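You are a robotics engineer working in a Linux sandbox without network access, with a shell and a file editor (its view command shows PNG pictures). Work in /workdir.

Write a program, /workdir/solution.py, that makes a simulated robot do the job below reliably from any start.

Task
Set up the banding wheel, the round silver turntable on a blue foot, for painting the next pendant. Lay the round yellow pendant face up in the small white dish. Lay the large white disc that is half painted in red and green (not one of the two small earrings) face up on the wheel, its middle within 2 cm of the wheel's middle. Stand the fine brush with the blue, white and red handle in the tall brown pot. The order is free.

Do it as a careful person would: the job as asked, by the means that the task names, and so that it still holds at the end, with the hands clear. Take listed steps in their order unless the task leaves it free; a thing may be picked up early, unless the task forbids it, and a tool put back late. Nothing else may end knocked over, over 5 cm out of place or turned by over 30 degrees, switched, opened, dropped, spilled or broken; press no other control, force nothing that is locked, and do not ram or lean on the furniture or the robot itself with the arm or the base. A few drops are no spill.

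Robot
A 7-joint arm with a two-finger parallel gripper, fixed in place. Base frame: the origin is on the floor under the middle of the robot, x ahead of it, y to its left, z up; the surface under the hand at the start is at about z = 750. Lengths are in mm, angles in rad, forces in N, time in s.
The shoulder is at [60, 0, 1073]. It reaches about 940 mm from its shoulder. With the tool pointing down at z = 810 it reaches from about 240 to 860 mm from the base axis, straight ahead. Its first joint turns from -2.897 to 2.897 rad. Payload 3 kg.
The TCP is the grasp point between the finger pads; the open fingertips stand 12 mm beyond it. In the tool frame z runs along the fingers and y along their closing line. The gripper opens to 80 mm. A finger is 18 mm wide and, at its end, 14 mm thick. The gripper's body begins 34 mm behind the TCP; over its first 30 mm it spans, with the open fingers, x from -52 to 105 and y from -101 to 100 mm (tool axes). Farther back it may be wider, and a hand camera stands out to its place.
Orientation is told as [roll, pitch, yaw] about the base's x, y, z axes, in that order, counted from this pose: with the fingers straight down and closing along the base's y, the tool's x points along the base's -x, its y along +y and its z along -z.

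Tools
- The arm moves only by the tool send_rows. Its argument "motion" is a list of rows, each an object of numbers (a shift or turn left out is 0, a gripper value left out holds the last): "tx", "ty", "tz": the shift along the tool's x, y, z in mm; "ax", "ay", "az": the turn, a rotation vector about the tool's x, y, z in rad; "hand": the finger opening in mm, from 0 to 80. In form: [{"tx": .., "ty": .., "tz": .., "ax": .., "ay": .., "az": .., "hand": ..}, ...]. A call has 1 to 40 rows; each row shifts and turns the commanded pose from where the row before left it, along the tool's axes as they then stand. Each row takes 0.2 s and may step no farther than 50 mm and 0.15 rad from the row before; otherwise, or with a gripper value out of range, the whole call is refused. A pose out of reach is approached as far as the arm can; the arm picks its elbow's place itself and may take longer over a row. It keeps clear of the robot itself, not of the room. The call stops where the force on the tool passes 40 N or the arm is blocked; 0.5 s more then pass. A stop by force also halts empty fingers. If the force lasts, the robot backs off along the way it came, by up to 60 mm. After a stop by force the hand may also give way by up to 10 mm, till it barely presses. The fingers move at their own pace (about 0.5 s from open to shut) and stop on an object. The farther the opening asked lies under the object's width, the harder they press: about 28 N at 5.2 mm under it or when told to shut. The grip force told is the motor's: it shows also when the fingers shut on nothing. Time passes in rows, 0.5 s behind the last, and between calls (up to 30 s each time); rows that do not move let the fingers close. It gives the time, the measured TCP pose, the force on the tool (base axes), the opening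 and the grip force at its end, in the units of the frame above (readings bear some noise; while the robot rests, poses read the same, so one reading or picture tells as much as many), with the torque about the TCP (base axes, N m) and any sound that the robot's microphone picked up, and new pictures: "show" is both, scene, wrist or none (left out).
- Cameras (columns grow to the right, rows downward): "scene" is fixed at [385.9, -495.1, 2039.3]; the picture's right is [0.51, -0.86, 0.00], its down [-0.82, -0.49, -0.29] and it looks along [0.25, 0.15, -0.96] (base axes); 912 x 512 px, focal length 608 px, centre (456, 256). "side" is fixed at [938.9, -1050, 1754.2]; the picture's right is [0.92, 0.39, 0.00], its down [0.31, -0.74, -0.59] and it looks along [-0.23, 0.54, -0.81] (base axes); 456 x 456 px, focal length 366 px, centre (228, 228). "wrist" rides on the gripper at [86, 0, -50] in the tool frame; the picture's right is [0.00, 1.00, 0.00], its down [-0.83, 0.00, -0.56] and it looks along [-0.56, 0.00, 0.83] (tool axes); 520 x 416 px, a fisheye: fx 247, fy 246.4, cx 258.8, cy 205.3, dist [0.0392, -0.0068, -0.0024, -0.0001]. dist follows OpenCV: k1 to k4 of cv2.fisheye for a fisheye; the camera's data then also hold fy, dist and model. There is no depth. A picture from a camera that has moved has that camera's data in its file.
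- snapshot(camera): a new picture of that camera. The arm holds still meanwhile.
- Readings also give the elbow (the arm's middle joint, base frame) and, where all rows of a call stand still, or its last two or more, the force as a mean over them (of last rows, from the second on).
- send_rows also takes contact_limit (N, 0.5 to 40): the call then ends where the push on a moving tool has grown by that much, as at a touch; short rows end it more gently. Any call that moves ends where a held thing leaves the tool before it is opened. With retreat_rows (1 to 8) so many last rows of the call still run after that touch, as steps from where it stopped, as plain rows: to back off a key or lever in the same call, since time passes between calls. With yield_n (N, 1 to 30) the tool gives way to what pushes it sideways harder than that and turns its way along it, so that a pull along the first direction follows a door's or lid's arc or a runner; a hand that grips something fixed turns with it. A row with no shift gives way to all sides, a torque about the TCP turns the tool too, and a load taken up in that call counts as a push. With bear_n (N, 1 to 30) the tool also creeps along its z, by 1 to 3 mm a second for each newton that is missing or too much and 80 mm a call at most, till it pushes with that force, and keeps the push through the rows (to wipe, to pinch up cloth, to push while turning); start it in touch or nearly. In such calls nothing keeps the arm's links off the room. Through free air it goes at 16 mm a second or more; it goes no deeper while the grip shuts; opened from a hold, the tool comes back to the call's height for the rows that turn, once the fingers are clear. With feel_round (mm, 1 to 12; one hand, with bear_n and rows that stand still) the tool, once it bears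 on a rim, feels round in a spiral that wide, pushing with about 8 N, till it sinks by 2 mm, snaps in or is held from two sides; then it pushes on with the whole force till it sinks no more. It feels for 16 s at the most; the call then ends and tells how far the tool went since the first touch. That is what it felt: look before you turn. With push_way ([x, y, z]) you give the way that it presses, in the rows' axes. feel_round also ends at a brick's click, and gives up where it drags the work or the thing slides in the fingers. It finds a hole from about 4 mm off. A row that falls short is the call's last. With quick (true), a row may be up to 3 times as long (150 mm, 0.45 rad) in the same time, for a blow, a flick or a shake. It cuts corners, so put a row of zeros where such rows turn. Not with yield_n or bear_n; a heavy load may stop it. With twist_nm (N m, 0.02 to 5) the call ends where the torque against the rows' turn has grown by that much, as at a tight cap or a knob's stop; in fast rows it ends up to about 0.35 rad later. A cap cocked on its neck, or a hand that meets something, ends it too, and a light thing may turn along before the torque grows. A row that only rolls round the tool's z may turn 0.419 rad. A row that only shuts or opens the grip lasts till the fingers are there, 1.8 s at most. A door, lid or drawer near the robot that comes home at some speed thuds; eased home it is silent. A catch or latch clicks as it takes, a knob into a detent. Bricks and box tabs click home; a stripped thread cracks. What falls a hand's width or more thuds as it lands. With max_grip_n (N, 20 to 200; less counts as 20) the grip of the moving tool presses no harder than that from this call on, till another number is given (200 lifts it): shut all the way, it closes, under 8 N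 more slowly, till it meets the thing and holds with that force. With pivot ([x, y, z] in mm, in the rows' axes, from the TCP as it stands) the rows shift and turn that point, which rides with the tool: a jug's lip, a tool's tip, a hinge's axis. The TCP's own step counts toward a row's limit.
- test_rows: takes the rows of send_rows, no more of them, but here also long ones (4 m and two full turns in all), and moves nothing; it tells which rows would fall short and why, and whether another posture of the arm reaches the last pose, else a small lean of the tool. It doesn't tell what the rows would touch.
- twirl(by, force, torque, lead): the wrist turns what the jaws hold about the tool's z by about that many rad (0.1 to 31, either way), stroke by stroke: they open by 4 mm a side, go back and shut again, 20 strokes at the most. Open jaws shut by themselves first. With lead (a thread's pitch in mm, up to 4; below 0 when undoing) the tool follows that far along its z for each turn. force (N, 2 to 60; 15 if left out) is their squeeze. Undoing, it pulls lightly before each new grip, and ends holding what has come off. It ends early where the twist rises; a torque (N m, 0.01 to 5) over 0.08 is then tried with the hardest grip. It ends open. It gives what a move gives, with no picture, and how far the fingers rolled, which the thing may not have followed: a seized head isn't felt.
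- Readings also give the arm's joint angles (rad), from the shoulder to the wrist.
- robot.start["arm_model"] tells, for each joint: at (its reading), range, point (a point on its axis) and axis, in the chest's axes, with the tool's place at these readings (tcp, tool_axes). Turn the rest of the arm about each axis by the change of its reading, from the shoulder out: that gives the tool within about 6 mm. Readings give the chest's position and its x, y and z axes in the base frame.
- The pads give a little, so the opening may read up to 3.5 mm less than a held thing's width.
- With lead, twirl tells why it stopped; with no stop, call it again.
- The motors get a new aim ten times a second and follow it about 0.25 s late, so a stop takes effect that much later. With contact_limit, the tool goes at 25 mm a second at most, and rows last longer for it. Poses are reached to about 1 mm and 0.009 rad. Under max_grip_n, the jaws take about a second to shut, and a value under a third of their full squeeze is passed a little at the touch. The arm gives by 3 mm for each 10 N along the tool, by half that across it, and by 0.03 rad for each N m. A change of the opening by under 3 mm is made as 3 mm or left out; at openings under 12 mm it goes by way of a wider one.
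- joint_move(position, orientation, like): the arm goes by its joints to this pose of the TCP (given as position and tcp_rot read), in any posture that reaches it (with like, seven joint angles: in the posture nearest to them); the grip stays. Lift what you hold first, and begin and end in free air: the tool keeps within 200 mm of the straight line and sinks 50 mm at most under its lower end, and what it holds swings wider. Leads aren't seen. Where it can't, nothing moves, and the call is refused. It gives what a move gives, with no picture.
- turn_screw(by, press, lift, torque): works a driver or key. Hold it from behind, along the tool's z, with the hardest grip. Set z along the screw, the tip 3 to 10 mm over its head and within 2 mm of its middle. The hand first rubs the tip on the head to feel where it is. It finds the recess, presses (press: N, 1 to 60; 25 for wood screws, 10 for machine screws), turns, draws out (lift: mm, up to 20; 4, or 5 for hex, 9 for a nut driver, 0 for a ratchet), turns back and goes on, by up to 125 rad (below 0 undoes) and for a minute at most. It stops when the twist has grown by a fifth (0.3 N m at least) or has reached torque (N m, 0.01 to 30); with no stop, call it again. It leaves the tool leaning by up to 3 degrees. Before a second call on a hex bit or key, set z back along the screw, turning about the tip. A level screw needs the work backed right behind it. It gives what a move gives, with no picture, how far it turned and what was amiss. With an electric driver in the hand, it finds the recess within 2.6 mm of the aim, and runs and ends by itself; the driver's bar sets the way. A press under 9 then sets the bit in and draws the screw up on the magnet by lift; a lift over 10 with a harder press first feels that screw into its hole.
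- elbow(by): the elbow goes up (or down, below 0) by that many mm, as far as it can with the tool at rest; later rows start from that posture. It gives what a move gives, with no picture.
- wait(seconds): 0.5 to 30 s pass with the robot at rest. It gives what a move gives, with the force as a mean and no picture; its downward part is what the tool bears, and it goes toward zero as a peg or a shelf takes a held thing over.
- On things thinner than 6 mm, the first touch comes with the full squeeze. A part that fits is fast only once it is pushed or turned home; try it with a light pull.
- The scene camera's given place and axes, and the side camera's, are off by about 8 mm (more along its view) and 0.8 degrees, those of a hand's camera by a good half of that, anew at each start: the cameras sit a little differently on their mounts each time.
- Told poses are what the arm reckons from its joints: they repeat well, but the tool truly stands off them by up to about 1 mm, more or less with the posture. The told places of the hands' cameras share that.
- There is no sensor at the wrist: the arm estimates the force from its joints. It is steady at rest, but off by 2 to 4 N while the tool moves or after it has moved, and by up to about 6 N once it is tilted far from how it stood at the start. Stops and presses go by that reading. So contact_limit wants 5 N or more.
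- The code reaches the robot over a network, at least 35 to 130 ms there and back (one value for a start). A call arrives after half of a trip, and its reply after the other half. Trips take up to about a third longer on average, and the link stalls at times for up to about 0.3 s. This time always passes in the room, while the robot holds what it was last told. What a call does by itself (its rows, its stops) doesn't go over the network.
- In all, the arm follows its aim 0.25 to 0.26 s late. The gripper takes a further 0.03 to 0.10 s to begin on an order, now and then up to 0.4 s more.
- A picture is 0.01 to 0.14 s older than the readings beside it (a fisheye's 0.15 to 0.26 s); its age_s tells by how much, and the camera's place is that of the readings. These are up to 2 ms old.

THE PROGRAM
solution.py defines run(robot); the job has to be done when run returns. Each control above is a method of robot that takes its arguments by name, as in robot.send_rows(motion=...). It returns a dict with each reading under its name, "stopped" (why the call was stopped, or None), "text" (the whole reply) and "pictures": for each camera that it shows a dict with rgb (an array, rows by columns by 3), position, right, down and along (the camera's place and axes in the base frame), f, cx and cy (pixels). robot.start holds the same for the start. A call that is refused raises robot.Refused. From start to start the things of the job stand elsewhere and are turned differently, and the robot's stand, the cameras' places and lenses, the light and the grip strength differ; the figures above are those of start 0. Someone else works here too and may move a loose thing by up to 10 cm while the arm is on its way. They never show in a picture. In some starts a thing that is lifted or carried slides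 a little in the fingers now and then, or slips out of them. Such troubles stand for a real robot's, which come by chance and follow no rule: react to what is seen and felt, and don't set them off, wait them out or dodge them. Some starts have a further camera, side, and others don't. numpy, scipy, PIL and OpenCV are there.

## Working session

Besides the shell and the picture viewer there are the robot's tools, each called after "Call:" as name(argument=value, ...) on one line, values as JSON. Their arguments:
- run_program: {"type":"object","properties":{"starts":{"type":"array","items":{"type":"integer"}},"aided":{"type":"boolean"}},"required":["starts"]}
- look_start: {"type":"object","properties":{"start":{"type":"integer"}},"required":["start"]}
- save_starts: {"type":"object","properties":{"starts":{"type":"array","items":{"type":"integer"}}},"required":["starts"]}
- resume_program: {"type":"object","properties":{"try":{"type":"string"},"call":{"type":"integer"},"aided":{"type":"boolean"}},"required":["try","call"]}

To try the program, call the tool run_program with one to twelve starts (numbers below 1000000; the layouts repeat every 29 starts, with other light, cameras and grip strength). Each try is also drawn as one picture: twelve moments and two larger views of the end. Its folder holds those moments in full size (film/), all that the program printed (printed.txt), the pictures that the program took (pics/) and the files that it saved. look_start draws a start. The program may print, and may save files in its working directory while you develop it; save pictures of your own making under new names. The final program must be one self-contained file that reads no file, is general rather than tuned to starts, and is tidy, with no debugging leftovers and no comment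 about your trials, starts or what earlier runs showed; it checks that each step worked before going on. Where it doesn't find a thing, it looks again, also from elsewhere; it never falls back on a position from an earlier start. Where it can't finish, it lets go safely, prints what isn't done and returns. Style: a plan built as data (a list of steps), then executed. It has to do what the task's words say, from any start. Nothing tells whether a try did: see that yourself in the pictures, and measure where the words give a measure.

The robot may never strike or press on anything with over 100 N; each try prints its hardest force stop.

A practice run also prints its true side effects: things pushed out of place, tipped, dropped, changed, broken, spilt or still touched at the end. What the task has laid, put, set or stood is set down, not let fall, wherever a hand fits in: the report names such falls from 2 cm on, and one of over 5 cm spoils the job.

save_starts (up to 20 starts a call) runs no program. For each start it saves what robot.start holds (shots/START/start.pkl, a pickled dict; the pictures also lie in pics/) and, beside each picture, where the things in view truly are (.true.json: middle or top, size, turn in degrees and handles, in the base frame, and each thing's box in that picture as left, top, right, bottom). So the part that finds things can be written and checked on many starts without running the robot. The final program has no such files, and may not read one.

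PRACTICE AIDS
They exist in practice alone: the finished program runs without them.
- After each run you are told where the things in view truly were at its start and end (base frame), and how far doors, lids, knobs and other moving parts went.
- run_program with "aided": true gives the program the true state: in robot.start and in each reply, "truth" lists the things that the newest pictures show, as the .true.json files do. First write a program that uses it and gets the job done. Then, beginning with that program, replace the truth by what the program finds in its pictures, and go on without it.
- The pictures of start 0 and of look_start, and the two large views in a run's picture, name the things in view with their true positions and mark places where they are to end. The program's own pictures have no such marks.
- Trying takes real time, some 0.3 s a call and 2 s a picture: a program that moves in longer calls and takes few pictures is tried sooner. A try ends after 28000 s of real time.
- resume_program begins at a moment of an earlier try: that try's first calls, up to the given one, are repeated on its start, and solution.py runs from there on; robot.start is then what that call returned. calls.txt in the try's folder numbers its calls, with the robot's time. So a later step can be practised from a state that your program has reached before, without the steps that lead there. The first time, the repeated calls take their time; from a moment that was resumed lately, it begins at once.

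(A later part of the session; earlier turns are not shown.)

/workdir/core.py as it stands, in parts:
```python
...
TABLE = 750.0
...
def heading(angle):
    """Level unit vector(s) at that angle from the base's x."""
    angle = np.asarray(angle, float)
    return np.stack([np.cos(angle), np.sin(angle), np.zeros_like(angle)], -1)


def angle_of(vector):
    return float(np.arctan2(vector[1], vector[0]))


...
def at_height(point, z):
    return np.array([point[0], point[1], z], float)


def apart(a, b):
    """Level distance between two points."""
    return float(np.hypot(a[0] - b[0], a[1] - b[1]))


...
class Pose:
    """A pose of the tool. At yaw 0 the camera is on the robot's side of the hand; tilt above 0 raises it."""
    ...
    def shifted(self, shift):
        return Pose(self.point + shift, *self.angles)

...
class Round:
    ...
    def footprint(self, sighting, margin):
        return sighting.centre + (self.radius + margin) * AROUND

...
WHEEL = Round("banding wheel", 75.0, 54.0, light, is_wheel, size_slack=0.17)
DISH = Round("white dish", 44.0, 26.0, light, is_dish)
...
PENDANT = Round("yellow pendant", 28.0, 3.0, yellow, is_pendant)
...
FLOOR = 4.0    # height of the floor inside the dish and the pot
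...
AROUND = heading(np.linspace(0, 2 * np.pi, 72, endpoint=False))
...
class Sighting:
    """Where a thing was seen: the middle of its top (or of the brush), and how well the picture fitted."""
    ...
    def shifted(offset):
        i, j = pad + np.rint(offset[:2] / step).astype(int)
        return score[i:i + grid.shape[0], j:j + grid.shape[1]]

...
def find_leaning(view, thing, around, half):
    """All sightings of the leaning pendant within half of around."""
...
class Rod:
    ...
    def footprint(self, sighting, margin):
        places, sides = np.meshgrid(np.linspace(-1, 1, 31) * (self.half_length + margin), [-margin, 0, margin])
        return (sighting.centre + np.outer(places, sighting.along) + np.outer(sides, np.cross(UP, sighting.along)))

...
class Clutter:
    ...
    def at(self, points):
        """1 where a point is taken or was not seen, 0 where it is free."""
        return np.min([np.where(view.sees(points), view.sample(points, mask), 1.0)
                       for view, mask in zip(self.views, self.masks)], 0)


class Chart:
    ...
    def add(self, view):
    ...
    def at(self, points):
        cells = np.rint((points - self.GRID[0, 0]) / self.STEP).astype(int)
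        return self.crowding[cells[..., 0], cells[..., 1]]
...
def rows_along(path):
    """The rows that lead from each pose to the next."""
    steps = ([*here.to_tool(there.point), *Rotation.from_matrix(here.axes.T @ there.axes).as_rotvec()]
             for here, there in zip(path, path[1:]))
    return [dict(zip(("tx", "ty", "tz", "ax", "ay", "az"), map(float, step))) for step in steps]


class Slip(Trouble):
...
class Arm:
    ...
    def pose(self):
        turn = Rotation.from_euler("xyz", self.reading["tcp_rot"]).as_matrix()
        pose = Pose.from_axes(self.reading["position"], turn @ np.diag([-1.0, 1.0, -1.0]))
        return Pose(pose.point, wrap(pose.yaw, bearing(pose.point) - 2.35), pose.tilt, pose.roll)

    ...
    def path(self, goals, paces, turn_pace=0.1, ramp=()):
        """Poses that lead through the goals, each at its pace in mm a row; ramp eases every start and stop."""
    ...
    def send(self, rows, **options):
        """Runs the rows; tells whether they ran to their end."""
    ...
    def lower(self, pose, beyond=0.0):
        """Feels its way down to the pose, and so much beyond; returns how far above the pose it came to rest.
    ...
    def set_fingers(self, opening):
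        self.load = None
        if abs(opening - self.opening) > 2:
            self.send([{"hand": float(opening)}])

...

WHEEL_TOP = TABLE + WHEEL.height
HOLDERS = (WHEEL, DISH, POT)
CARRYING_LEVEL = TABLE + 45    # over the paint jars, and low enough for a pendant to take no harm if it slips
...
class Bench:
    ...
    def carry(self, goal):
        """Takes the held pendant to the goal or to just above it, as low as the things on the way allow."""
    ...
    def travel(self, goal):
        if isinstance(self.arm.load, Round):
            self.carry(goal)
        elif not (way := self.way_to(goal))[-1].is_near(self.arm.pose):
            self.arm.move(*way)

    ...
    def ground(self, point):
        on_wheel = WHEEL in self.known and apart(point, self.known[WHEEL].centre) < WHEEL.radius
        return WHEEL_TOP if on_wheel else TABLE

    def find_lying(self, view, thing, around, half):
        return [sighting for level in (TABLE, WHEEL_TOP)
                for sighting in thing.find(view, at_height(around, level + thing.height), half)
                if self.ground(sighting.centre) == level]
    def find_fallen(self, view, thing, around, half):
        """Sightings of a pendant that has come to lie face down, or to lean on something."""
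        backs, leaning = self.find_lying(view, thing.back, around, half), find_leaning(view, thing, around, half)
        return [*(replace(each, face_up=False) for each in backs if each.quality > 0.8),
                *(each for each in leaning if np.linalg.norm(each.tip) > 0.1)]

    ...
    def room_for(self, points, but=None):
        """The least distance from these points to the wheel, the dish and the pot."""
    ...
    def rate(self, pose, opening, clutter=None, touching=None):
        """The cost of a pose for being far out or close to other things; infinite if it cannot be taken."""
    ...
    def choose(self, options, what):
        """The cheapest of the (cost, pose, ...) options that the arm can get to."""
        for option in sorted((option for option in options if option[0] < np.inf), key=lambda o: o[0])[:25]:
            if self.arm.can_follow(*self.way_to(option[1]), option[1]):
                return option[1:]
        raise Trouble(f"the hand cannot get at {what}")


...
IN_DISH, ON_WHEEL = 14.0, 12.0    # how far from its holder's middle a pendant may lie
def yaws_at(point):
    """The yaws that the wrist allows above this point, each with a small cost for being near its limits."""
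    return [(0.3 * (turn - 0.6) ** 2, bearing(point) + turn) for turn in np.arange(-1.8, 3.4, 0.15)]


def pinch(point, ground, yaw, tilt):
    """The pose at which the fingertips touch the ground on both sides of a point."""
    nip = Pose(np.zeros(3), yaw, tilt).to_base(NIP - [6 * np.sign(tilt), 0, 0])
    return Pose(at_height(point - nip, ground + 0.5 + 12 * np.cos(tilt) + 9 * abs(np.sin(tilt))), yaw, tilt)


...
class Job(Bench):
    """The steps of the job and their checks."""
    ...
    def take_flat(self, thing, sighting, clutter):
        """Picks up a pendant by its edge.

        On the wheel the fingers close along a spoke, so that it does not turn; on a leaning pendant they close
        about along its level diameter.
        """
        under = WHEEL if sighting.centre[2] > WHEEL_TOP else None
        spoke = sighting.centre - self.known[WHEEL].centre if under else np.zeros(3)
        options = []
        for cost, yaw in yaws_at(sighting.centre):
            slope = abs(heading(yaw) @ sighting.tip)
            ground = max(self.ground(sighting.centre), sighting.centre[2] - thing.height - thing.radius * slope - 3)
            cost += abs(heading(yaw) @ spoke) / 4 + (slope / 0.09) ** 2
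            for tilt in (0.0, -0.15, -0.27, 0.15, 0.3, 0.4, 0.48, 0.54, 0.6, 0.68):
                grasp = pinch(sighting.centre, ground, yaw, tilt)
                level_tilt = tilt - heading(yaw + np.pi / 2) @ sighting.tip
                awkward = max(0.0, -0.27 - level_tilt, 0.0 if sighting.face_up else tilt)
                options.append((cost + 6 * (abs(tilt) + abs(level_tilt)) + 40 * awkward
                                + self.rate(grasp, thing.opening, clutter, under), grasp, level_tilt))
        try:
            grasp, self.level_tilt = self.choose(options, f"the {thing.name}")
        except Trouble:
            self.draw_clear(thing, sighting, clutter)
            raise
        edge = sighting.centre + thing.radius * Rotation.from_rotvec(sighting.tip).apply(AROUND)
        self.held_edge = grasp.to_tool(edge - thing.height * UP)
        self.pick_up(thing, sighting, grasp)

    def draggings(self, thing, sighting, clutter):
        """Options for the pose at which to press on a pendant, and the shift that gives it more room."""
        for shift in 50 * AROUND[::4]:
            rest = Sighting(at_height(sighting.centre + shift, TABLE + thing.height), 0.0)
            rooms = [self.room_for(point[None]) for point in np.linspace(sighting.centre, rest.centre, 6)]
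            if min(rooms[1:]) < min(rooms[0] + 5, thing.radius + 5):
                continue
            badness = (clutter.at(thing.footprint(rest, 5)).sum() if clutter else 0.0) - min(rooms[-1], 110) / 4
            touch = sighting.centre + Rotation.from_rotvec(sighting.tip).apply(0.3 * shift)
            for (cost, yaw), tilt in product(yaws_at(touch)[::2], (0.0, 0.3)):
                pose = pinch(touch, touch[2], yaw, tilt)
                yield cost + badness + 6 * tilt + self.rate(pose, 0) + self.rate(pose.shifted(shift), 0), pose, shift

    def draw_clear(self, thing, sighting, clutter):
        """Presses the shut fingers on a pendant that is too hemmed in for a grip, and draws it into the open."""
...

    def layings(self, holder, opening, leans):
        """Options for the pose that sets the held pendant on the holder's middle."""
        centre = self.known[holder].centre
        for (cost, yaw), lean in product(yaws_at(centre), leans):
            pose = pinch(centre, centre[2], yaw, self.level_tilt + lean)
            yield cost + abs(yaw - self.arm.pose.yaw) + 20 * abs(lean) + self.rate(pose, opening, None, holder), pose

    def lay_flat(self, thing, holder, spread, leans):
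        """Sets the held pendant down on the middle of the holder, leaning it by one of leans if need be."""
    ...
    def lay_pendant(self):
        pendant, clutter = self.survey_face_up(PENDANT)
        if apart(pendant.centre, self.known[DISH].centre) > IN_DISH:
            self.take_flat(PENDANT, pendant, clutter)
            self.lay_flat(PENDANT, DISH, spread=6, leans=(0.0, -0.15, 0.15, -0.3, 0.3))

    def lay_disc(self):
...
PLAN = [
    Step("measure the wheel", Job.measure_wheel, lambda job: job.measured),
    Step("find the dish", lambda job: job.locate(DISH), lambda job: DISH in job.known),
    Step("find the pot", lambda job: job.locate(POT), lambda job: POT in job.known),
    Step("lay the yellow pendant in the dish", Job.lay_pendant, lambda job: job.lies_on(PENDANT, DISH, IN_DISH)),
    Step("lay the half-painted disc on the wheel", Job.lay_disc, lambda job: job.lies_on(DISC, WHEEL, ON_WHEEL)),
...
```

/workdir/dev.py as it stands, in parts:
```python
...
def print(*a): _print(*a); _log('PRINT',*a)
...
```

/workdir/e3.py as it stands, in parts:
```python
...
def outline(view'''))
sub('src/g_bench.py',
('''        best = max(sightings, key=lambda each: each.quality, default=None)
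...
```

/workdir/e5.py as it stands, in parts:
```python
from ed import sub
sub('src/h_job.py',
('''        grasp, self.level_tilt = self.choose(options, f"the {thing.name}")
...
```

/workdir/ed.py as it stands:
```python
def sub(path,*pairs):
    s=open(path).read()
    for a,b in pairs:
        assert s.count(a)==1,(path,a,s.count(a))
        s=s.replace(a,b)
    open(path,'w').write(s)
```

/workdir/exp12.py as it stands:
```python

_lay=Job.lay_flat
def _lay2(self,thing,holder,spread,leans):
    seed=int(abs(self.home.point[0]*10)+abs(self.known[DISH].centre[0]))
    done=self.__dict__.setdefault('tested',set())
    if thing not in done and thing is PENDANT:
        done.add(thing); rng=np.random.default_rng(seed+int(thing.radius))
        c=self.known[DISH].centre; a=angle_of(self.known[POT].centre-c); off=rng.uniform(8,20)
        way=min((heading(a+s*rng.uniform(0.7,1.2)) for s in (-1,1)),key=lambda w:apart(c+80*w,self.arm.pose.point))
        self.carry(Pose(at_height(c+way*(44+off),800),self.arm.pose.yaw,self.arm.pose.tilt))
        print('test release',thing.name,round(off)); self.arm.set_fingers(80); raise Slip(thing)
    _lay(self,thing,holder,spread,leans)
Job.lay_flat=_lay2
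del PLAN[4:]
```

```bash
cd /workdir; cat > e1.py <<'EOF'
from ed import sub
sub('src/g_bench.py',
('''WHEEL_TOP = TABLE + WHEEL.height
''','''WHEEL_TOP, DISH_TOP = TABLE + WHEEL.height, TABLE + DISH.height
'''),
('''        on_wheel = WHEEL in self.known and apart(point, self.known[WHEEL].centre) < WHEEL.radius
        return WHEEL_TOP if on_wheel else TABLE

    def find_lying(self, view, thing, around, half):
        return [sighting for level in (TABLE, WHEEL_TOP)
''','''        """The level on which a thing with this middle can lie flat: the wheel, the dish's rim or the table."""
        for holder, hollow in ((WHEEL, 0), (DISH, 26)):
            if holder in self.known and hollow <= apart(point, self.known[holder].centre) < holder.radius:
                return TABLE + holder.height
        return TABLE

    def find_lying(self, view, thing, around, half):
        levels = (TABLE, WHEEL_TOP, DISH_TOP) if thing in self.fallen else (TABLE, WHEEL_TOP)
        return [sighting for level in levels
'''),
('''        backs, leaning = self.find_lying(view, thing.back, around, half), find_leaning(view, thing, around, half)
''','''        backs, leaning = self.find_lying(view, thing.back, around, half), find_leaning(view, thing, around, half)
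'''))
s=open('src/h_job.py').read()
a=s.index('    def draggings(self'); b=s.index('    def layings(self')
s=s[:a]+'''    def ways_out(self, thing, sighting, clutter):
        """Options for the shift that brings a hemmed-in pendant into the open."""
        for shift in 50 * AROUND[::4]:
            track = np.linspace(0, 1, 6)[:, None] * shift + at_height(sighting.centre, TABLE + thing.height)
            rooms = np.array([self.room_for(point[None]) for point in track])
            if (np.diff(np.minimum(rooms, thing.radius + 5)) >= 0).all() and rooms[-1] > thing.radius:
                taken = clutter.at(thing.footprint(Sighting(track[-1], 0.0), 5)).sum() if clutter else 0.0
                yield taken - min(rooms[-1], 110) / 4, shift

    def drag(self, thing, sighting, shifts, inside=None):
        """Presses the shut fingers on a pendant that cannot be gripped, and draws it by one of the shifts."""
        options = []
        for shift_cost, shift in shifts:
            touch = sighting.centre + Rotation.from_rotvec(sighting.tip).apply(15 * heading(angle_of(shift)))
            for (cost, yaw), tilt in product(yaws_at(touch)[::2], (0.0, 0.3)):
                first, last = pinch(touch, touch[2], yaw, tilt), pinch(touch + shift, TABLE + FLOOR, yaw, tilt)
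                cost += shift_cost + 6 * tilt + sum(self.rate(pose, 0, None, inside) for pose in (first, last))
                options.append((cost, first, shift, first.point[2] - last.point[2]))
        first, shift, sink = self.choose(options, f"the {thing.name}")
        self.travel(first)
        self.arm.set_fingers(0)
        self.arm.lower(first, beyond=max(sink, 0) + 6)
        self.arm.send(rows_along(self.arm.path([self.arm.pose.shifted(shift)], 2.5)), bear_n=6)
        self.known[thing] = Sighting(sighting.centre + shift, 0.0)

'''+s[b:]
open('src/h_job.py','w').write(s)
sub('src/h_job.py',
('self.draw_clear(thing, sighting, clutter)','self.drag(thing, sighting, self.ways_out(thing, sighting, clutter))'),
('''        if apart(pendant.centre, self.known[DISH].centre) > IN_DISH:
            self.take_flat(PENDANT, pendant, clutter)
            self.lay_flat(PENDANT, DISH, spread=6, leans=(0.0, -0.15, 0.15, -0.3, 0.3))
''','''        to_middle = at_height(self.known[DISH].centre - pendant.centre, 0.0)
        if np.linalg.norm(to_middle) > DISH.radius:
            self.take_flat(PENDANT, pendant, clutter)
            self.lay_flat(PENDANT, DISH, spread=6, leans=(0.0, -0.15, 0.15, -0.3, 0.3))
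        elif np.linalg.norm(to_middle) > IN_DISH:
            self.drag(PENDANT, pendant, [(0.0, to_middle)], inside=DISH)
'''))
EOF
python3 e1.py; sh mk.sh; cat core.py exp12.py dev.py > solution.py; python3 -c "import solution"
```

```text
(no output)
```

Call:
run_program(starts=[140,137,139], aided=true)

```text
start 140: the program ran to its end; ended at 253 s after 98 calls; force stops 0; side effects: none; picture: runs/054_start140/film.png
truly, at the start (base frame, mm): yellow pendant middle [407.0, 661.0, 805.0], turned 117.0 degrees; mixing dish middle [681.0, 490.0, 763.0], turned 41.0 degrees; half-painted pendant middle [742.0, 228.0, 751.0], turned -56.0 degrees; banding wheel top top [403.0, 629.0, 804.0], turned -45.0 degrees; fine paint brush middle [888.0, 153.0, 753.0], turned 162.0 degrees; brush pot middle [750.0, 377.0, 797.0], turned -14.0 degrees; bangle stand middle [1402.0, 214.0, 865.0], turned -57.0 degrees; flat paint brush middle [509.0, 417.0, 754.0], turned -53.0 degrees
truly, at the end (base frame, mm): yellow pendant middle [683.0, 492.0, 755.0], turned 57.0 degrees; mixing dish middle [682.0, 491.0, 763.0], turned 40.0 degrees; half-painted pendant middle [742.0, 228.0, 751.0], turned -56.0 degrees; banding wheel top top [403.0, 629.0, 804.0], turned -47.0 degrees; fine paint brush middle [888.0, 153.0, 753.0], turned 162.0 degrees; brush pot middle [750.0, 377.0, 797.0], turned -14.0 degrees; bangle stand middle [1402.0, 214.0, 865.0], turned -57.0 degrees; flat paint brush middle [509.0, 417.0, 754.0], turned -53.0 degrees
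truly, parts that move: banding wheel turns from 0 (shut) to 360 (open) degrees: 0 at the start, -2.2 to 0 on the way, -2.2 at the end
Again (lay the yellow pendant in the dish): the yellow pendant does not show where it was
test release yellow pendant 9
Again (lay the yellow pendant in the dish): the yellow pendant left the fingers
Again (lay the yellow pendant in the dish): the hand cannot get at the yellow pendant
Again (lay the yellow pendant in the dish): the hand cannot get at the yellow pendant
Again (lay the yellow pendant in the dish): the hand cannot get at the yellow pendant

start 137: the program ran to its end; ended at 189 s after 75 calls; force stops 0; side effects: none; picture: runs/054_start137/film.png
truly, at the start (base frame, mm): yellow pendant middle [358.0, 650.0, 805.0], turned 171.0 degrees; mixing dish middle [667.0, 407.0, 763.0], turned -27.0 degrees; half-painted pendant middle [634.0, 181.0, 751.0], turned -158.0 degrees; banding wheel top top [332.0, 629.0, 804.0], turned -45.0 degrees; fine paint brush middle [817.0, 153.0, 753.0], turned 162.0 degrees; brush pot middle [738.0, 323.0, 797.0], turned -128.0 degrees; bangle stand middle [1326.0, 244.0, 865.0], turned -38.0 degrees
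truly, at the end (base frame, mm): yellow pendant middle [669.0, 412.0, 755.0], turned 118.0 degrees; mixing dish middle [669.0, 411.0, 763.0], turned -27.0 degrees; half-painted pendant middle [634.0, 181.0, 751.0], turned -158.0 degrees; banding wheel top top [332.0, 629.0, 804.0], turned -44.0 degrees; fine paint brush middle [817.0, 153.0, 753.0], turned 162.0 degrees; brush pot middle [738.0, 323.0, 797.0], turned -128.0 degrees; bangle stand middle [1326.0, 244.0, 865.0], turned -38.0 degrees
truly, parts that move: banding wheel turns from 0 (shut) to 360 (open) degrees: 0 at the start, 0 to 0.7 on the way, 0.7 at the end
test release yellow pendant 10
Again (lay the yellow pendant in the dish): the yellow pendant left the fingers
Again (lay the yellow pendant in the dish): the hand cannot get at the yellow pendant
Again (lay the yellow pendant in the dish): the hand cannot get at the yellow pendant

start 139: the program ran to its end; ended at 123 s after 53 calls; force stops 0; side effects: none; picture: runs/054_start139/film.png
truly, at the start (base frame, mm): yellow pendant middle [596.0, 186.0, 805.0], turned 81.0 degrees; mixing dish middle [715.0, -220.0, 763.0], turned 72.0 degrees; half-painted pendant middle [514.0, -529.0, 751.0], turned 153.0 degrees; banding wheel top top [630.0, 210.0, 804.0], turned -90.0 degrees; fine paint brush middle [636.0, -470.0, 753.0], turned 117.0 degrees; brush pot middle [589.0, -219.0, 797.0], turned 40.0 degrees; bangle stand middle [1030.0, -772.0, 865.0], turned 95.0 degrees
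truly, at the end (base frame, mm): yellow pendant middle [715.0, -220.0, 755.0], turned 92.0 degrees; mixing dish middle [715.0, -220.0, 763.0], turned 72.0 degrees; half-painted pendant middle [514.0, -529.0, 751.0], turned 153.0 degrees; banding wheel top top [630.0, 210.0, 804.0], turned -94.0 degrees; fine paint brush middle [636.0, -470.0, 753.0], turned 117.0 degrees; brush pot middle [589.0, -219.0, 797.0], turned 40.0 degrees; bangle stand middle [1030.0, -772.0, 865.0], turned 95.0 degrees
truly, parts that move: banding wheel turns from 0 (shut) to 360 (open) degrees: -0 at the start, -4.3 to -0 on the way, -3.9 at the end
Again (lay the yellow pendant in the dish): the yellow pendant left the fingers
Again (lay the yellow pendant in the dish): the yellow pendant left the fingers
```

```bash
cd /workdir; for s in 140 137; do echo == $s; awk '/test release/{f=1} f' runs/054_start$s/log.txt | cut -c1-170 | head -90; done
```

```text
== 140
PRINT test release yellow pendant 9
  t 65.3 1  [657.2 443.7 821.2] [26. -0.] w 79.9 0.1 F [2.4, -1.8, 0.2]   q3 0.248
PRINT Again (lay the yellow pendant in the dish): the yellow pendant left the fingers
  t 67.9 10  [656.7 444.1 877.4] [26. -0.] w 79.9 0.1 F [1.8, 0.9, 0.5]   q3 0.264
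  t 69.7 6  [639.6 430.3 894.7] [ 0. -0.] w 79.9 0.1 F [1.7, -0.2, 1.4]   q3 0.195
LOOK 9
 spot yellow pendant (array([647.9, 438.5, 771.2]), 0.9, '', array([ 0.27, -0.66,  0.  ]))
 spot yellow pendant (array([647.8, 438.5, 771.3]), 0.9, '', array([ 0.27, -0.66,  0.  ]))
  t 76.8 13  [637.2 430.7 894.5] [-75.   0.] w 79.9 0.2 F [2.0, -0.6, 0.6]   q3 -0.038
LOOK 10
 spot yellow pendant (array([650.1, 439.9, 768.2]), 0.99, '', array([ 0.38, -0.41,  0.  ]))
  t 84.7 24  [637.6 430.6 895.5] [80.  0.] w 79.9 0.0 F [1.7, -1.1, 1.5]   q3 0.435
LOOK 11
 spot yellow pendant (array([651.8, 437.7, 769. ]), 0.99, '', array([ 0.55, -0.25,  0.  ]))
CHOOSE the yellow pendant cost -6.4 rank 0 [645. 428. 772.] [-17.   0.] stretch 644 
  t 92.0 16  [644.8 428.2 877.5] [-17.   0.] w 79.9 0.1 F [1.5, -0.8, 2.4]   q3 0.129
  t 93.2 1  [645.  428.1 877.6] [-17.   0.] w 0.0 19.5 F [1.6, -0.5, 2.2]   q3 0.129
  t 98.1 32 guard [645.6 428.5 781.8] [-17.  -0.] w 0.0 19.8 F [0.0, -1.7, 2.8] stopped in row 22: touch   q3 0.108
  t 99.4 13 guard [645.1 428.2 781.4] [-17.  -0.] w 0.0 19.2 F [0.7, -0.5, 4.2] stopped in row 3: touch a  q3 0.108
  t 104.0 20  [619.2 386.2 762.7] [-15.  -0.] w 0.0 19.9 F [0.8, 1.6, 3.2]   q3 0.106
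PRINT Again (lay the yellow pendant in the dish): the hand cannot get at the yellow pendant
  t 106.9 11  [618.9 384.9 875.7] [-15.   0.] w 0.0 20.0 F [1.1, -0.1, -0.9]   q3 0.131
  t 108.3 1  [618.9 384.9 875.7] [-15.   0.] w 79.9 0.0 F [1.1, 0.0, -0.9]   q3 0.131
  t 109.9 5  [613.7 387.6 894.4] [0. 0.] w 79.9 0.1 F [1.1, -1.0, 0.2]   q3 0.185
LOOK 12
 spot yellow pendant (array([644.1, 434.6, 774.3]), 0.9, '', array([ 0.41, -0.77,  0.  ]))
 spot yellow pendant (array([643.3, 433.9, 775.4]), 0.99, '', array([ 0.49, -0.8 ,  0.  ]))
  t 117.1 13  [633.9 427.4 896.2] [-74.   0.] w 79.9 0.0 F [1.5, -1.3, 3.9]   q3 -0.037
LOOK 13
 spot yellow pendant (array([649.7, 439.4, 767.7]), 0.99, '', array([ 0.36, -0.41,  0.  ]))
  t 124.9 24  [634.2 427.  893.7] [80.  0.] w 79.9 0.1 F [0.6, -0.7, 1.6]   q3 0.436
LOOK 14
 spot yellow pendant (array([651.2, 437. , 769.2]), 0.98, '', array([ 0.55, -0.28,  0.  ]))
CHOOSE the yellow pendant cost -7.7 rank 0 [644. 428. 772.] [-17.   0.] stretch 643 
  t 132.2 16  [643.8 427.9 876.9] [-17.   0.] w 79.9 0.2 F [0.9, 0.4, 0.7]   q3 0.127
  t 133.4 1  [643.7 427.9 877. ] [-17.   0.] w 0.0 19.8 F [0.9, 0.3, 1.0]   q3 0.127
  t 138.4 32 guard [644.1 427.7 781. ] [-17.   0.] w 0.0 19.5 F [0.0, -0.7, 4.4] stopped in row 22: touch   q3 0.108
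  t 139.8 13 guard [644.2 427.9 780.8] [-17.  -0.] w 0.0 19.6 F [1.2, -0.8, 6.0] stopped in row 4: touch a  q3 0.108
  t 144.4 20  [617.5 386.  762.9] [-16.  -0.] w 0.0 19.8 F [1.2, 1.9, 1.6]   q3 0.105
PRINT Again (lay the yellow pendant in the dish): the hand cannot get at the yellow pendant
  t 147.3 11  [617.4 385.5 875.9] [-16.  -0.] w 0.0 20.0 F [1.3, -0.6, -0.8]   q3 0.127
  t 148.6 1  [617.4 385.5 875.9] [-16.  -0.] w 79.5 0.1 F [1.3, -0.6, -0.7]   q3 0.127
  t 150.2 5  [612.8 387.  894.8] [0. 0.] w 79.5 0.1 F [1.4, -1.0, 1.2]   q3 0.185
LOOK 15
 spot yellow pendant (array([643.6, 434.5, 774.4]), 0.99, '', array([ 0.44, -0.77,  0.  ]))
 spot yellow pendant (array([647.6, 437.3, 769.4]), 0.87, '', array([ 0.33, -0.55,  0.  ]))
  t 157.3 13  [634.1 427.5 895.2] [-74.  -0.] w 79.5 0.0 F [3.5, -0.7, 1.6]   q3 -0.038
LOOK 16
 spot yellow pendant (array([648.8, 439.2, 767.8]), 0.99, '', array([ 0.36, -0.41,  0.  ]))
  t 165.3 24  [633.6 427.2 895.2] [80.  0.] w 79.5 0.0 F [2.3, 0.2, -0.1]   q3 0.435
LOOK 17
 spot yellow pendant (array([652.7, 438.9, 766.9]), 0.98, '', array([0.36, 0.38, 0.  ]))
CHOOSE the yellow pendant cost -8.7 rank 0 [643. 428. 773.] [-17.   0.] stretch 642 
  t 172.8 16  [643.4 427.4 877.5] [-17.   0.] w 79.5 0.1 F [1.6, -1.0, 0.9]   q3 0.127
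  t 174.1 1  [643.5 427.2 877.4] [-17.   0.] w 0.0 18.6 F [1.5, -0.9, 1.1]   q3 0.127
  t 179.0 33 guard [643.5 427.2 780.7] [-17.   0.] w 0.0 18.7 F [0.9, -0.4, 3.9] stopped in row 22: touch   q3 0.112
  t 180.7 14 guard [643.7 427.8 780.5] [-17.  -0.] w 0.0 18.7 F [0.5, 0.7, 4.2] stopped in row 5: touch a  q3 0.106
  t 185.3 20  [618.  387.3 763.1] [-16.  -1.] w 0.0 18.8 F [4.0, 5.6, 5.8]   q3 0.103
PRINT Again (lay the yellow pendant in the dish): the hand cannot get at the yellow pendant
  t 188.2 11  [617.5 386.1 873.5] [-16.  -0.] w 0.0 18.6 F [2.3, 0.4, 0.1]   q3 0.124
  t 189.4 1  [617.5 386.1 873.5] [-16.  -0.] w 79.9 0.1 F [2.3, 0.3, 0.3]   q3 0.124
  t 192.0 10  [611.8 386.8 894.7] [0. 0.] w 79.9 0.0 F [2.2, -1.1, 1.8]   q3 0.182
LOOK 18
 spot yellow pendant (array([643., 434., 773.]), 0.88, '', array([ 0.36, -0.72,  0.  ]))
 spot yellow pendant (array([642.5, 433.4, 773.8]), 0.89, '', array([ 0.44, -0.72,  0.  ]))
  t 199.6 13  [633.  426.4 895.1] [-75.   0.] w 79.9 0.1 F [-0.4, -0.3, 0.5]   q3 -0.04
LOOK 19
 spot yellow pendant (array([648. , 438.5, 767.4]), 0.98, '', array([ 0.36, -0.38,  0.  ]))
  t 207.6 24  [632.5 426.3 895. ] [81.  0.] w 79.9 0.0 F [2.0, -0.6, 0.2]   q3 0.436
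LOOK 20
 spot yellow pendant (array([649.6, 435.6, 769.3]), 0.99, '', array([ 0.58, -0.22,  0.  ]))
CHOOSE the yellow pendant cost 24.1 rank 0 [647. 437. 774.] [180.  39.] stretch 567 
  t 215.1 17  [647.5 437.2 880.1] [180.  39.] w 79.9 0.0 F [-0.4, -0.8, 2.3]   q3 0.29
  t 216.1 1  [647.6 437.2 880.1] [180.  39.] w 73.9 0.2 F [-0.4, -0.7, 2.1]   q3 0.29
  t 219.8 15 guard [646.6 435.9 809.1] [180.  39.] w 73.9 0.1 F [1.4, 0.3, 3.3]   q3 0.134
LOOK 21
 spot yellow pendant (array([648.9, 437.8, 766.3]), 0.97, '', array([ 0.38, -0.3 ,  0.  ]))
  t 225.5 13 guard [647.3 437.6 770.8] [181.  39.] w 73.9 0.0 F [-0.5, 0.8, 1.8]   q3 0.14
  t 227.2 3  [647.3 437.5 770.6] [181.  39.] w 54.1 25.1 F [-0.5, 1.2, 2.0]   q3 0.141
CHOOSE the white dish cost 4.2 rank 0 [687. 490. 790.] [129.   9.] stretch 693 
  t 231.6 18  [686.5 490.6 808.2] [129.   9.] w 54.1 24.9 F [0.2, -0.9, 1.4]   q3 0.454
 spot white dish (array([683.2, 490.7, 776. ]), 0.48, '', '')
LOOK 22
 rim_is_there 1.0
  t 235.5 14 guard [687.3 490.3 789.8] [129.   9.] w 54.1 25.1 F [0.8, -0.8, 2.6] stopped in row 12: touch   q3 0.438
LOOK 23
 rim_is_there 1.0
  t 237.7 1  [687.3 490.3 789.8] [129.   9.] w 62.0 0.0 F [-0.4, 0.2, 2.6]   q3 0.438
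  t 240.3 10  [687.4 490.4 877.8] [129.   9.] w 62.0 0.0 F [0.6, -0.5, 0.5]   q3 0.471
  t 241.3 1  [687.4 490.4 877.8] [129.   9.] w 79.9 0.1 F [0.7, -0.6, 0.6]   q3 0.471
== 137
PRINT test release yellow pendant 10
  t 49.9 1  [646.2 357.  819.9] [94. -0.] w 79.5 0.0 F [-1.2, 0.5, 2.7]   q3 0.471
PRINT Again (lay the yellow pendant in the dish): the yellow pendant left the fingers
  t 52.5 10  [645.9 356.5 876.7] [94. -0.] w 79.5 0.2 F [-0.5, 0.8, 1.9]   q3 0.513
  t 56.1 15  [627.3 345.6 895.2] [0. 0.] w 79.5 0.1 F [1.0, 0.4, 1.4]   q3 0.234
LOOK 7
 spot yellow pendant (array([639.6, 349.6, 769.3]), 0.96, '', array([ 0.17, -0.6 ,  0.  ]))
 spot yellow pendant (array([639.4, 349.5, 769.5]), 0.97, '', array([ 0.19, -0.6 ,  0.  ]))
  t 63.1 13  [627.6 342.6 894.5] [-74.   0.] w 79.5 0.0 F [-0.2, 0.0, 2.0]   q3 0.003
LOOK 8
 spot yellow pendant (array([642.2, 350. , 767.3]), 0.93, '', array([ 0.41, -0.33,  0.  ]))
  t 70.9 24  [628.1 342.7 894.8] [80.  0.] w 79.5 0.0 F [-0.6, 0.6, 1.0]   q3 0.468
LOOK 9
 spot yellow pendant (array([643.9, 347.4, 768.3]), 0.92, '', array([ 0.58, -0.08,  0.  ]))
CHOOSE the yellow pendant cost -9.1 rank 0 [632. 341. 772.] [-0.  0.] stretch 585 
  t 77.8 14  [631.8 340.8 877.7] [-0.  0.] w 79.5 0.1 F [-0.6, -0.1, 1.2]   q3 0.208
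  t 79.1 1  [631.8 340.8 877.6] [0. 0.] w 0.0 27.5 F [-0.5, -0.2, 1.1]   q3 0.208
  t 84.5 32 guard [631.7 341.5 778.3] [ 0. -0.] w 0.0 27.2 F [-0.6, 0.0, 4.6] stopped in row 24: touch   q3 0.173
  t 86.0 12 guard [632.2 341.8 778.2] [ 0. -0.] w 0.0 27.2 F [-1.2, 0.9, 4.9] stopped in row 5: touch a  q3 0.173
  t 90.8 21  [593.5 308.9 761.8] [ 1. -0.] w 0.0 27.3 F [3.0, 4.5, 6.3]   q3 0.162
PRINT Again (lay the yellow pendant in the dish): the hand cannot get at the yellow pendant
  t 93.6 11  [592.6 308.1 875.2] [1. 0.] w 0.0 26.8 F [0.2, 0.5, 0.3]   q3 0.216
  t 94.8 1  [592.6 308.1 875.1] [1. 0.] w 80.0 0.1 F [0.1, 0.5, 0.4]   q3 0.216
  t 96.5 5  [590.2 310.  895.1] [ 0. -0.] w 80.0 0.2 F [-0.3, 1.6, 0.1]   q3 0.223
LOOK 10
 spot yellow pendant (array([630.6, 342.1, 776.6]), 0.94, '', array([ 0.36, -0.93,  0.  ]))
 spot yellow pendant (array([638.1, 345.6, 768.1]), 0.9, '', array([ 0.33, -0.47,  0.  ]))
  t 103.5 13  [621.4 335.8 894.9] [-75.   0.] w 80.0 0.0 F [-0.9, -0.1, 1.4]   q3 0.002
LOOK 11
 spot yellow pendant (array([640.4, 347.6, 766. ]), 0.88, '', array([ 0.36, -0.33,  0.  ]))
  t 111.3 24  [621.8 336.  894.6] [80.  0.] w 80.0 0.0 F [1.0, 2.1, 1.9]   q3 0.464
LOOK 12
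 spot yellow pendant (array([642.3, 343.6, 769.5]), 0.93, '', array([ 0.63, -0.03,  0.  ]))
CHOOSE the yellow pendant cost -12.7 rank 0 [630. 338. 772.] [-0.  0.] stretch 583 
  t 118.1 14  [628.9 338.7 876.9] [0. 0.] w 80.0 0.1 F [0.0, 1.2, 1.2]   q3 0.204
  t 119.2 1  [629.  338.9 877.3] [0. 0.] w 0.0 27.3 F [-0.5, 0.5, 1.1]   q3 0.206
  t 124.8 32 guard [629.5 337.6 775.1] [-0.  0.] w 0.0 26.6 F [-0.8, -0.1, 0.5] stopped in row 24: touch   q3 0.166
  t 127.2 10 guard [629.9 337.9 764.5] [-0.  0.] w 0.0 27.9 F [1.0, 1.2, 1.8] stopped in row 9: touch a  q3 0.162
  t 132.0 21  [593.5 306.5 764.5] [ 1. -0.] w 0.0 26.9 F [1.4, 3.2, 7.2]   q3 0.161
PRINT Again (lay the yellow pendant in the dish): the hand cannot get at the yellow pendant
  t 134.8 11  [593.4 306.8 875.1] [1. 0.] w 0.0 27.0 F [-0.7, 0.7, 1.9]   q3 0.211
  t 136.0 1  [593.3 306.8 875.6] [ 1. -0.] w 80.0 0.1 F [0.2, 1.0, 1.5]   q3 0.208
  t 137.6 5  [588.4 306.1 895. ] [1. 0.] w 80.0 0.2 F [0.1, 0.3, 1.1]   q3 0.22
LOOK 13
 spot yellow pendant (array([619.2, 327.8, 753. ]), 0.95, '', '')
 spot yellow pendant (array([619.1, 327.7, 753. ]), 0.95, '', '')
  t 142.5 13  [601.5 317.3 895. ] [-75.   0.] w 80.0 0.1 F [0.5, 0.4, 1.4]   q3 0.003
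LOOK 14
 spot yellow pendant (array([619.4, 328. , 753. ]), 0.95, '', '')
  t 149.3 24  [601.3 317.4 894.7] [80.  0.] w 80.0 0.1 F [0.0, 1.2, 1.5]   q3 0.454
LOOK 15
 spot yellow pendant (array([619.3, 327.4, 753. ]), 0.96, '', '')
CHOOSE the yellow pendant cost 2.6 rank 0 [619. 328. 762.] [-0.  0.] stretch 570 
  t 154.5 14  [619.4 327.9 877.3] [ 0. -0.] w 80.0 0.0 F [0.0, 0.9, 1.6]   q3 0.197
  t 155.5 1  [619.5 327.9 877.4] [ 0. -0.] w 74.0 0.0 F [0.1, 0.8, 1.4]   q3 0.197
  t 159.3 16 guard [618.8 327.8 797.2] [ 0. -0.] w 74.0 0.1 F [0.3, 0.6, 1.7]   q3 0.164
LOOK 16
 spot yellow pendant (array([619.7, 328.3, 753. ]), 0.96, '', '')
  t 164.0 13 guard [619.8 328.1 761.8] [0. 0.] w 74.0 0.0 F [1.0, 1.0, 1.1] stopped in row 13: touch   q3 0.152
  t 165.6 3  [619.9 327.8 762.1] [0. 0.] w 54.4 34.7 F [-0.1, 1.3, 1.4]   q3 0.147
CHOOSE the white dish cost 4.4 rank 0 [666. 408. 788.] [-52.   0.] stretch 647 
  t 169.5 16  [666.2 408.2 820.3] [-51.   0.] w 54.4 35.0 F [0.0, 0.9, 1.8]   q3 0.017
 spot white dish (array([667.7, 410.4, 776. ]), 0.56, '', '')
LOOK 17
 rim_is_there 1.0
  t 173.9 17 guard [666.4 407.8 787.1] [-52.   0.] w 54.4 35.0 F [0.2, 2.1, 2.9] stopped in row 15: touch   q3 0.014
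 spot white dish (array([668. , 410.7, 776. ]), 0.45, '', '')
LOOK 18
 rim_is_there 1.0
  t 175.8 1  [666.3 407.7 787.3] [-52.   0.] w 61.5 0.0 F [-0.6, 2.0, 2.5]   q3 0.014
  t 178.4 10  [666.  408.1 876.4] [-52.   0.] w 61.5 0.1 F [0.6, 1.4, 0.5]   q3 0.014
  t 179.4 1  [666.  408.1 876.4] [-52.   0.] w 79.5 0.1 F [0.6, 1.4, 0.5]   q3 0.014
  t 182.0 10  [657.8 404.2 894.9] [ 0. -0.] w 79.5 0.0 F [0.3, 0.4, 1.2]   q3 0.176
LOOK 19
 spot white dish (array([668.2, 411.5, 776. ]), 1.0, '', '')
 spot yellow pendant (array([670.5, 413. , 753. ]), 0.98, '', '')
LOOK 20
 spot white dish (array([668.2, 411.5, 776. ]), 1.0, '', '')
 spot yellow pendant (array([670.5, 412.9, 753. ]), 0.98, '', '')
  t 189.2 17  [ 374.   -52.5 1093.1] [10.  0.] w 79.5 0.0 F [0.4, 1.4, 1.7]   q3 -0.134
```

```bash
cd /workdir; cat > e1.py <<'EOF'
from ed import sub
s=open('src/h_job.py').read()
a=s.index('    def drag(self'); b=s.index('    def layings(self')
s=s[:a]+'''    def push(self, thing, sighting, clutter, shifts, over=None):
        """Pushes a pendant that cannot be gripped by one of the shifts, along the table or over a holder's rim."""
        level = TABLE + over.height + 1 if over else TABLE
        options = []
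        for shift_cost, shift in shifts:
            way = angle_of(shift)
            for (cost, yaw), tilt in product(yaws_at(sighting.centre), (0.0, 0.3)):
                first = pinch(sighting.centre - (thing.radius + 20) * heading(way), level, yaw, tilt)
                last = first.shifted(shift + 8 * heading(way))
                cost += shift_cost + 6 * tilt + 10 * abs(np.sin(2 * (yaw - way)))
                options.append((cost + self.rate(first, 0, clutter, over) + self.rate(last, 0, None, over),
                                first, last, shift))
        first, last, shift = self.choose(options, f"the {thing.name}")
        self.travel(first)
        self.arm.set_fingers(0)
        if self.arm.lower(first) < 3 and self.arm.send(rows_along(self.arm.path([last], 4.0)), contact_limit=12):
            self.known[thing] = Sighting(sighting.centre + shift, 0.0)

'''+s[b:]
open('src/h_job.py','w').write(s)
sub('src/h_job.py',
('self.drag(thing, sighting, self.ways_out(thing, sighting, clutter))','self.push(thing, sighting, clutter, self.ways_out(thing, sighting, clutter))'),
('self.drag(PENDANT, pendant, [(0.0, to_middle)], inside=DISH)','self.push(PENDANT, pendant, clutter, [(0.0, to_middle)], over=DISH)'),
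('for shift in 50 * AROUND[::4]:','for shift in 60 * AROUND[::3]:'))
EOF
python3 e1.py; sh mk.sh
cat > exp13.py <<'EOF'

_lay=Job.lay_flat
def _lay2(self,thing,holder,spread,leans):
    seed=int(abs(self.home.point[0]*10)+abs(self.known[DISH].centre[0]))
    done=self.__dict__.setdefault('tested',set())
    if thing not in done and thing is PENDANT:
        done.add(thing); rng=np.random.default_rng(seed+int(thing.radius))
        c=self.known[DISH].centre; off=rng.uniform(-24,-3)
        way=heading(rng.uniform(0,6.3))
        self.carry(Pose(at_height(c+way*(44+off),800),self.arm.pose.yaw,self.arm.pose.tilt))
        print('test release',thing.name,round(off)); self.arm.set_fingers(80); raise Slip(thing)
    _lay(self,thing,holder,spread,leans)
Job.lay_flat=_lay2
del PLAN[4:]

EOF
cat core.py exp12.py dev.py > solution.py; python3 -c "import solution"
```

```text
(no output)
```

Call:
run_program(starts=[140,137,141], aided=true)

```text
start 140: the program ran to its end; ended at 299 s after 89 calls; force stops 0; side effects: none; picture: runs/055_start140/film.png
truly, at the start (base frame, mm): yellow pendant middle [407.0, 661.0, 805.0], turned 117.0 degrees; mixing dish middle [681.0, 490.0, 763.0], turned 41.0 degrees; half-painted pendant middle [742.0, 228.0, 751.0], turned -56.0 degrees; banding wheel top top [403.0, 629.0, 804.0], turned -45.0 degrees; fine paint brush middle [888.0, 153.0, 753.0], turned 162.0 degrees; brush pot middle [750.0, 377.0, 797.0], turned -14.0 degrees; bangle stand middle [1402.0, 214.0, 865.0], turned -57.0 degrees; flat paint brush middle [509.0, 417.0, 754.0], turned -53.0 degrees
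truly, at the end (base frame, mm): yellow pendant middle [653.0, 435.0, 765.0], turned 116.0 degrees; mixing dish middle [681.0, 490.0, 763.0], turned 41.0 degrees; half-painted pendant middle [742.0, 228.0, 751.0], turned -56.0 degrees; banding wheel top top [403.0, 629.0, 804.0], turned -45.0 degrees; fine paint brush middle [888.0, 153.0, 753.0], turned 162.0 degrees; brush pot middle [750.0, 377.0, 797.0], turned -14.0 degrees; bangle stand middle [1402.0, 214.0, 865.0], turned -57.0 degrees; flat paint brush middle [509.0, 417.0, 754.0], turned -53.0 degrees
truly, parts that move: banding wheel turns from 0 (shut) to 360 (open) degrees: 0 at the start, -0.1 to 0 on the way, -0.1 at the end
test release yellow pendant 12
Again (lay the yellow pendant in the dish): the yellow pendant left the fingers
Again (lay the yellow pendant in the dish): the hand cannot get at the yellow pendant
Again (lay the yellow pendant in the dish): the hand cannot get at the yellow pendant
Again (lay the yellow pendant in the dish): the hand cannot get at the yellow pendant
Again (lay the yellow pendant in the dish): the hand cannot get at the yellow pendant
Again (lay the yellow pendant in the dish): the hand cannot get at the yellow pendant
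Again (lay the yellow pendant in the dish): the hand cannot get at the yellow pendant
Again (lay the yellow pendant in the dish): the hand cannot get at the yellow pendant
Again (lay the yellow pendant in the dish): the hand cannot get at the yellow pendant
Again (lay the yellow pendant in the dish): the hand cannot get at the yellow pendant
Again (lay the yellow pendant in the dish): the hand cannot get at the yellow pendant
Again (lay the yellow pendant in the dish): the hand cannot get at the yellow pendant
Not done: lay the yellow pendant in the dish

start 137: the program ran to its end; ended at 325 s after 102 calls; force stops 0; side effects: none; picture: runs/055_start137/film.png
truly, at the start (base frame, mm): yellow pendant middle [358.0, 650.0, 805.0], turned 171.0 degrees; mixing dish middle [667.0, 407.0, 763.0], turned -27.0 degrees; half-painted pendant middle [634.0, 181.0, 751.0], turned -158.0 degrees; banding wheel top top [332.0, 629.0, 804.0], turned -45.0 degrees; fine paint brush middle [817.0, 153.0, 753.0], turned 162.0 degrees; brush pot middle [738.0, 323.0, 797.0], turned -128.0 degrees; bangle stand middle [1326.0, 244.0, 865.0], turned -38.0 degrees
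truly, at the end (base frame, mm): yellow pendant middle [664.0, 344.0, 765.0], turned 176.0 degrees; mixing dish middle [667.0, 407.0, 763.0], turned -27.0 degrees; half-painted pendant middle [634.0, 181.0, 751.0], turned -158.0 degrees; banding wheel top top [332.0, 630.0, 804.0], turned -57.0 degrees; fine paint brush middle [817.0, 153.0, 753.0], turned 162.0 degrees; brush pot middle [738.0, 323.0, 797.0], turned -128.0 degrees; bangle stand middle [1326.0, 244.0, 865.0], turned -38.0 degrees
truly, parts that move: banding wheel turns from 0 (shut) to 360 (open) degrees: 0 at the start, -12.2 to 0 on the way, -12.2 at the end
Again (lay the yellow pendant in the dish): the yellow pendant left the fingers
Again (lay the yellow pendant in the dish): the hand cannot get at the yellow pendant
Again (lay the yellow pendant in the dish): the hand cannot get at the yellow pendant
Again (lay the yellow pendant in the dish): the hand cannot get at the yellow pendant
Again (lay the yellow pendant in the dish): the hand cannot get at the yellow pendant
Again (lay the yellow pendant in the dish): the hand cannot get at the yellow pendant
Again (lay the yellow pendant in the dish): the hand cannot get at the yellow pendant
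Again (lay the yellow pendant in the dish): the yellow pendant left the fingers
Again (lay the yellow pendant in the dish): the hand cannot get at the yellow pendant
Again (lay the yellow pendant in the dish): the hand cannot get at the yellow pendant
Again (lay the yellow pendant in the dish): the hand cannot get at the yellow pendant
Again (lay the yellow pendant in the dish): the hand cannot get at the yellow pendant
Not done: lay the yellow pendant in the dish

start 141: the program ran to its end; ended at 104 s after 47 calls; force stops 0; side effects: none; picture: runs/055_start141/film.png
truly, at the start (base frame, mm): yellow pendant middle [310.0, 665.0, 805.0], turned -133.0 degrees; mixing dish middle [614.0, 428.0, 763.0], turned 49.0 degrees; half-painted pendant middle [585.0, 287.0, 751.0], turned 5.0 degrees; banding wheel top top [332.0, 629.0, 804.0], turned -45.0 degrees; fine paint brush middle [818.0, 153.0, 753.0], turned 162.0 degrees; brush pot middle [723.0, 320.0, 797.0], turned -128.0 degrees; bangle stand middle [1282.0, 235.0, 865.0], turned -45.0 degrees
truly, at the end (base frame, mm): yellow pendant middle [614.0, 428.0, 755.0], turned -135.0 degrees; mixing dish middle [614.0, 428.0, 763.0], turned 49.0 degrees; half-painted pendant middle [585.0, 287.0, 751.0], turned 5.0 degrees; banding wheel top top [335.0, 626.0, 804.0], turned -45.0 degrees; fine paint brush middle [818.0, 153.0, 753.0], turned 162.0 degrees; brush pot middle [723.0, 320.0, 797.0], turned -128.0 degrees; bangle stand middle [1282.0, 235.0, 865.0], turned -45.0 degrees
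truly, parts that move: banding wheel turns from 0 (shut) to 360 (open) degrees: 0 at the start, 0 to 0.3 on the way, 0.3 at the end
test release yellow pendant 16
Again (lay the yellow pendant in the dish): the yellow pendant left the fingers
```

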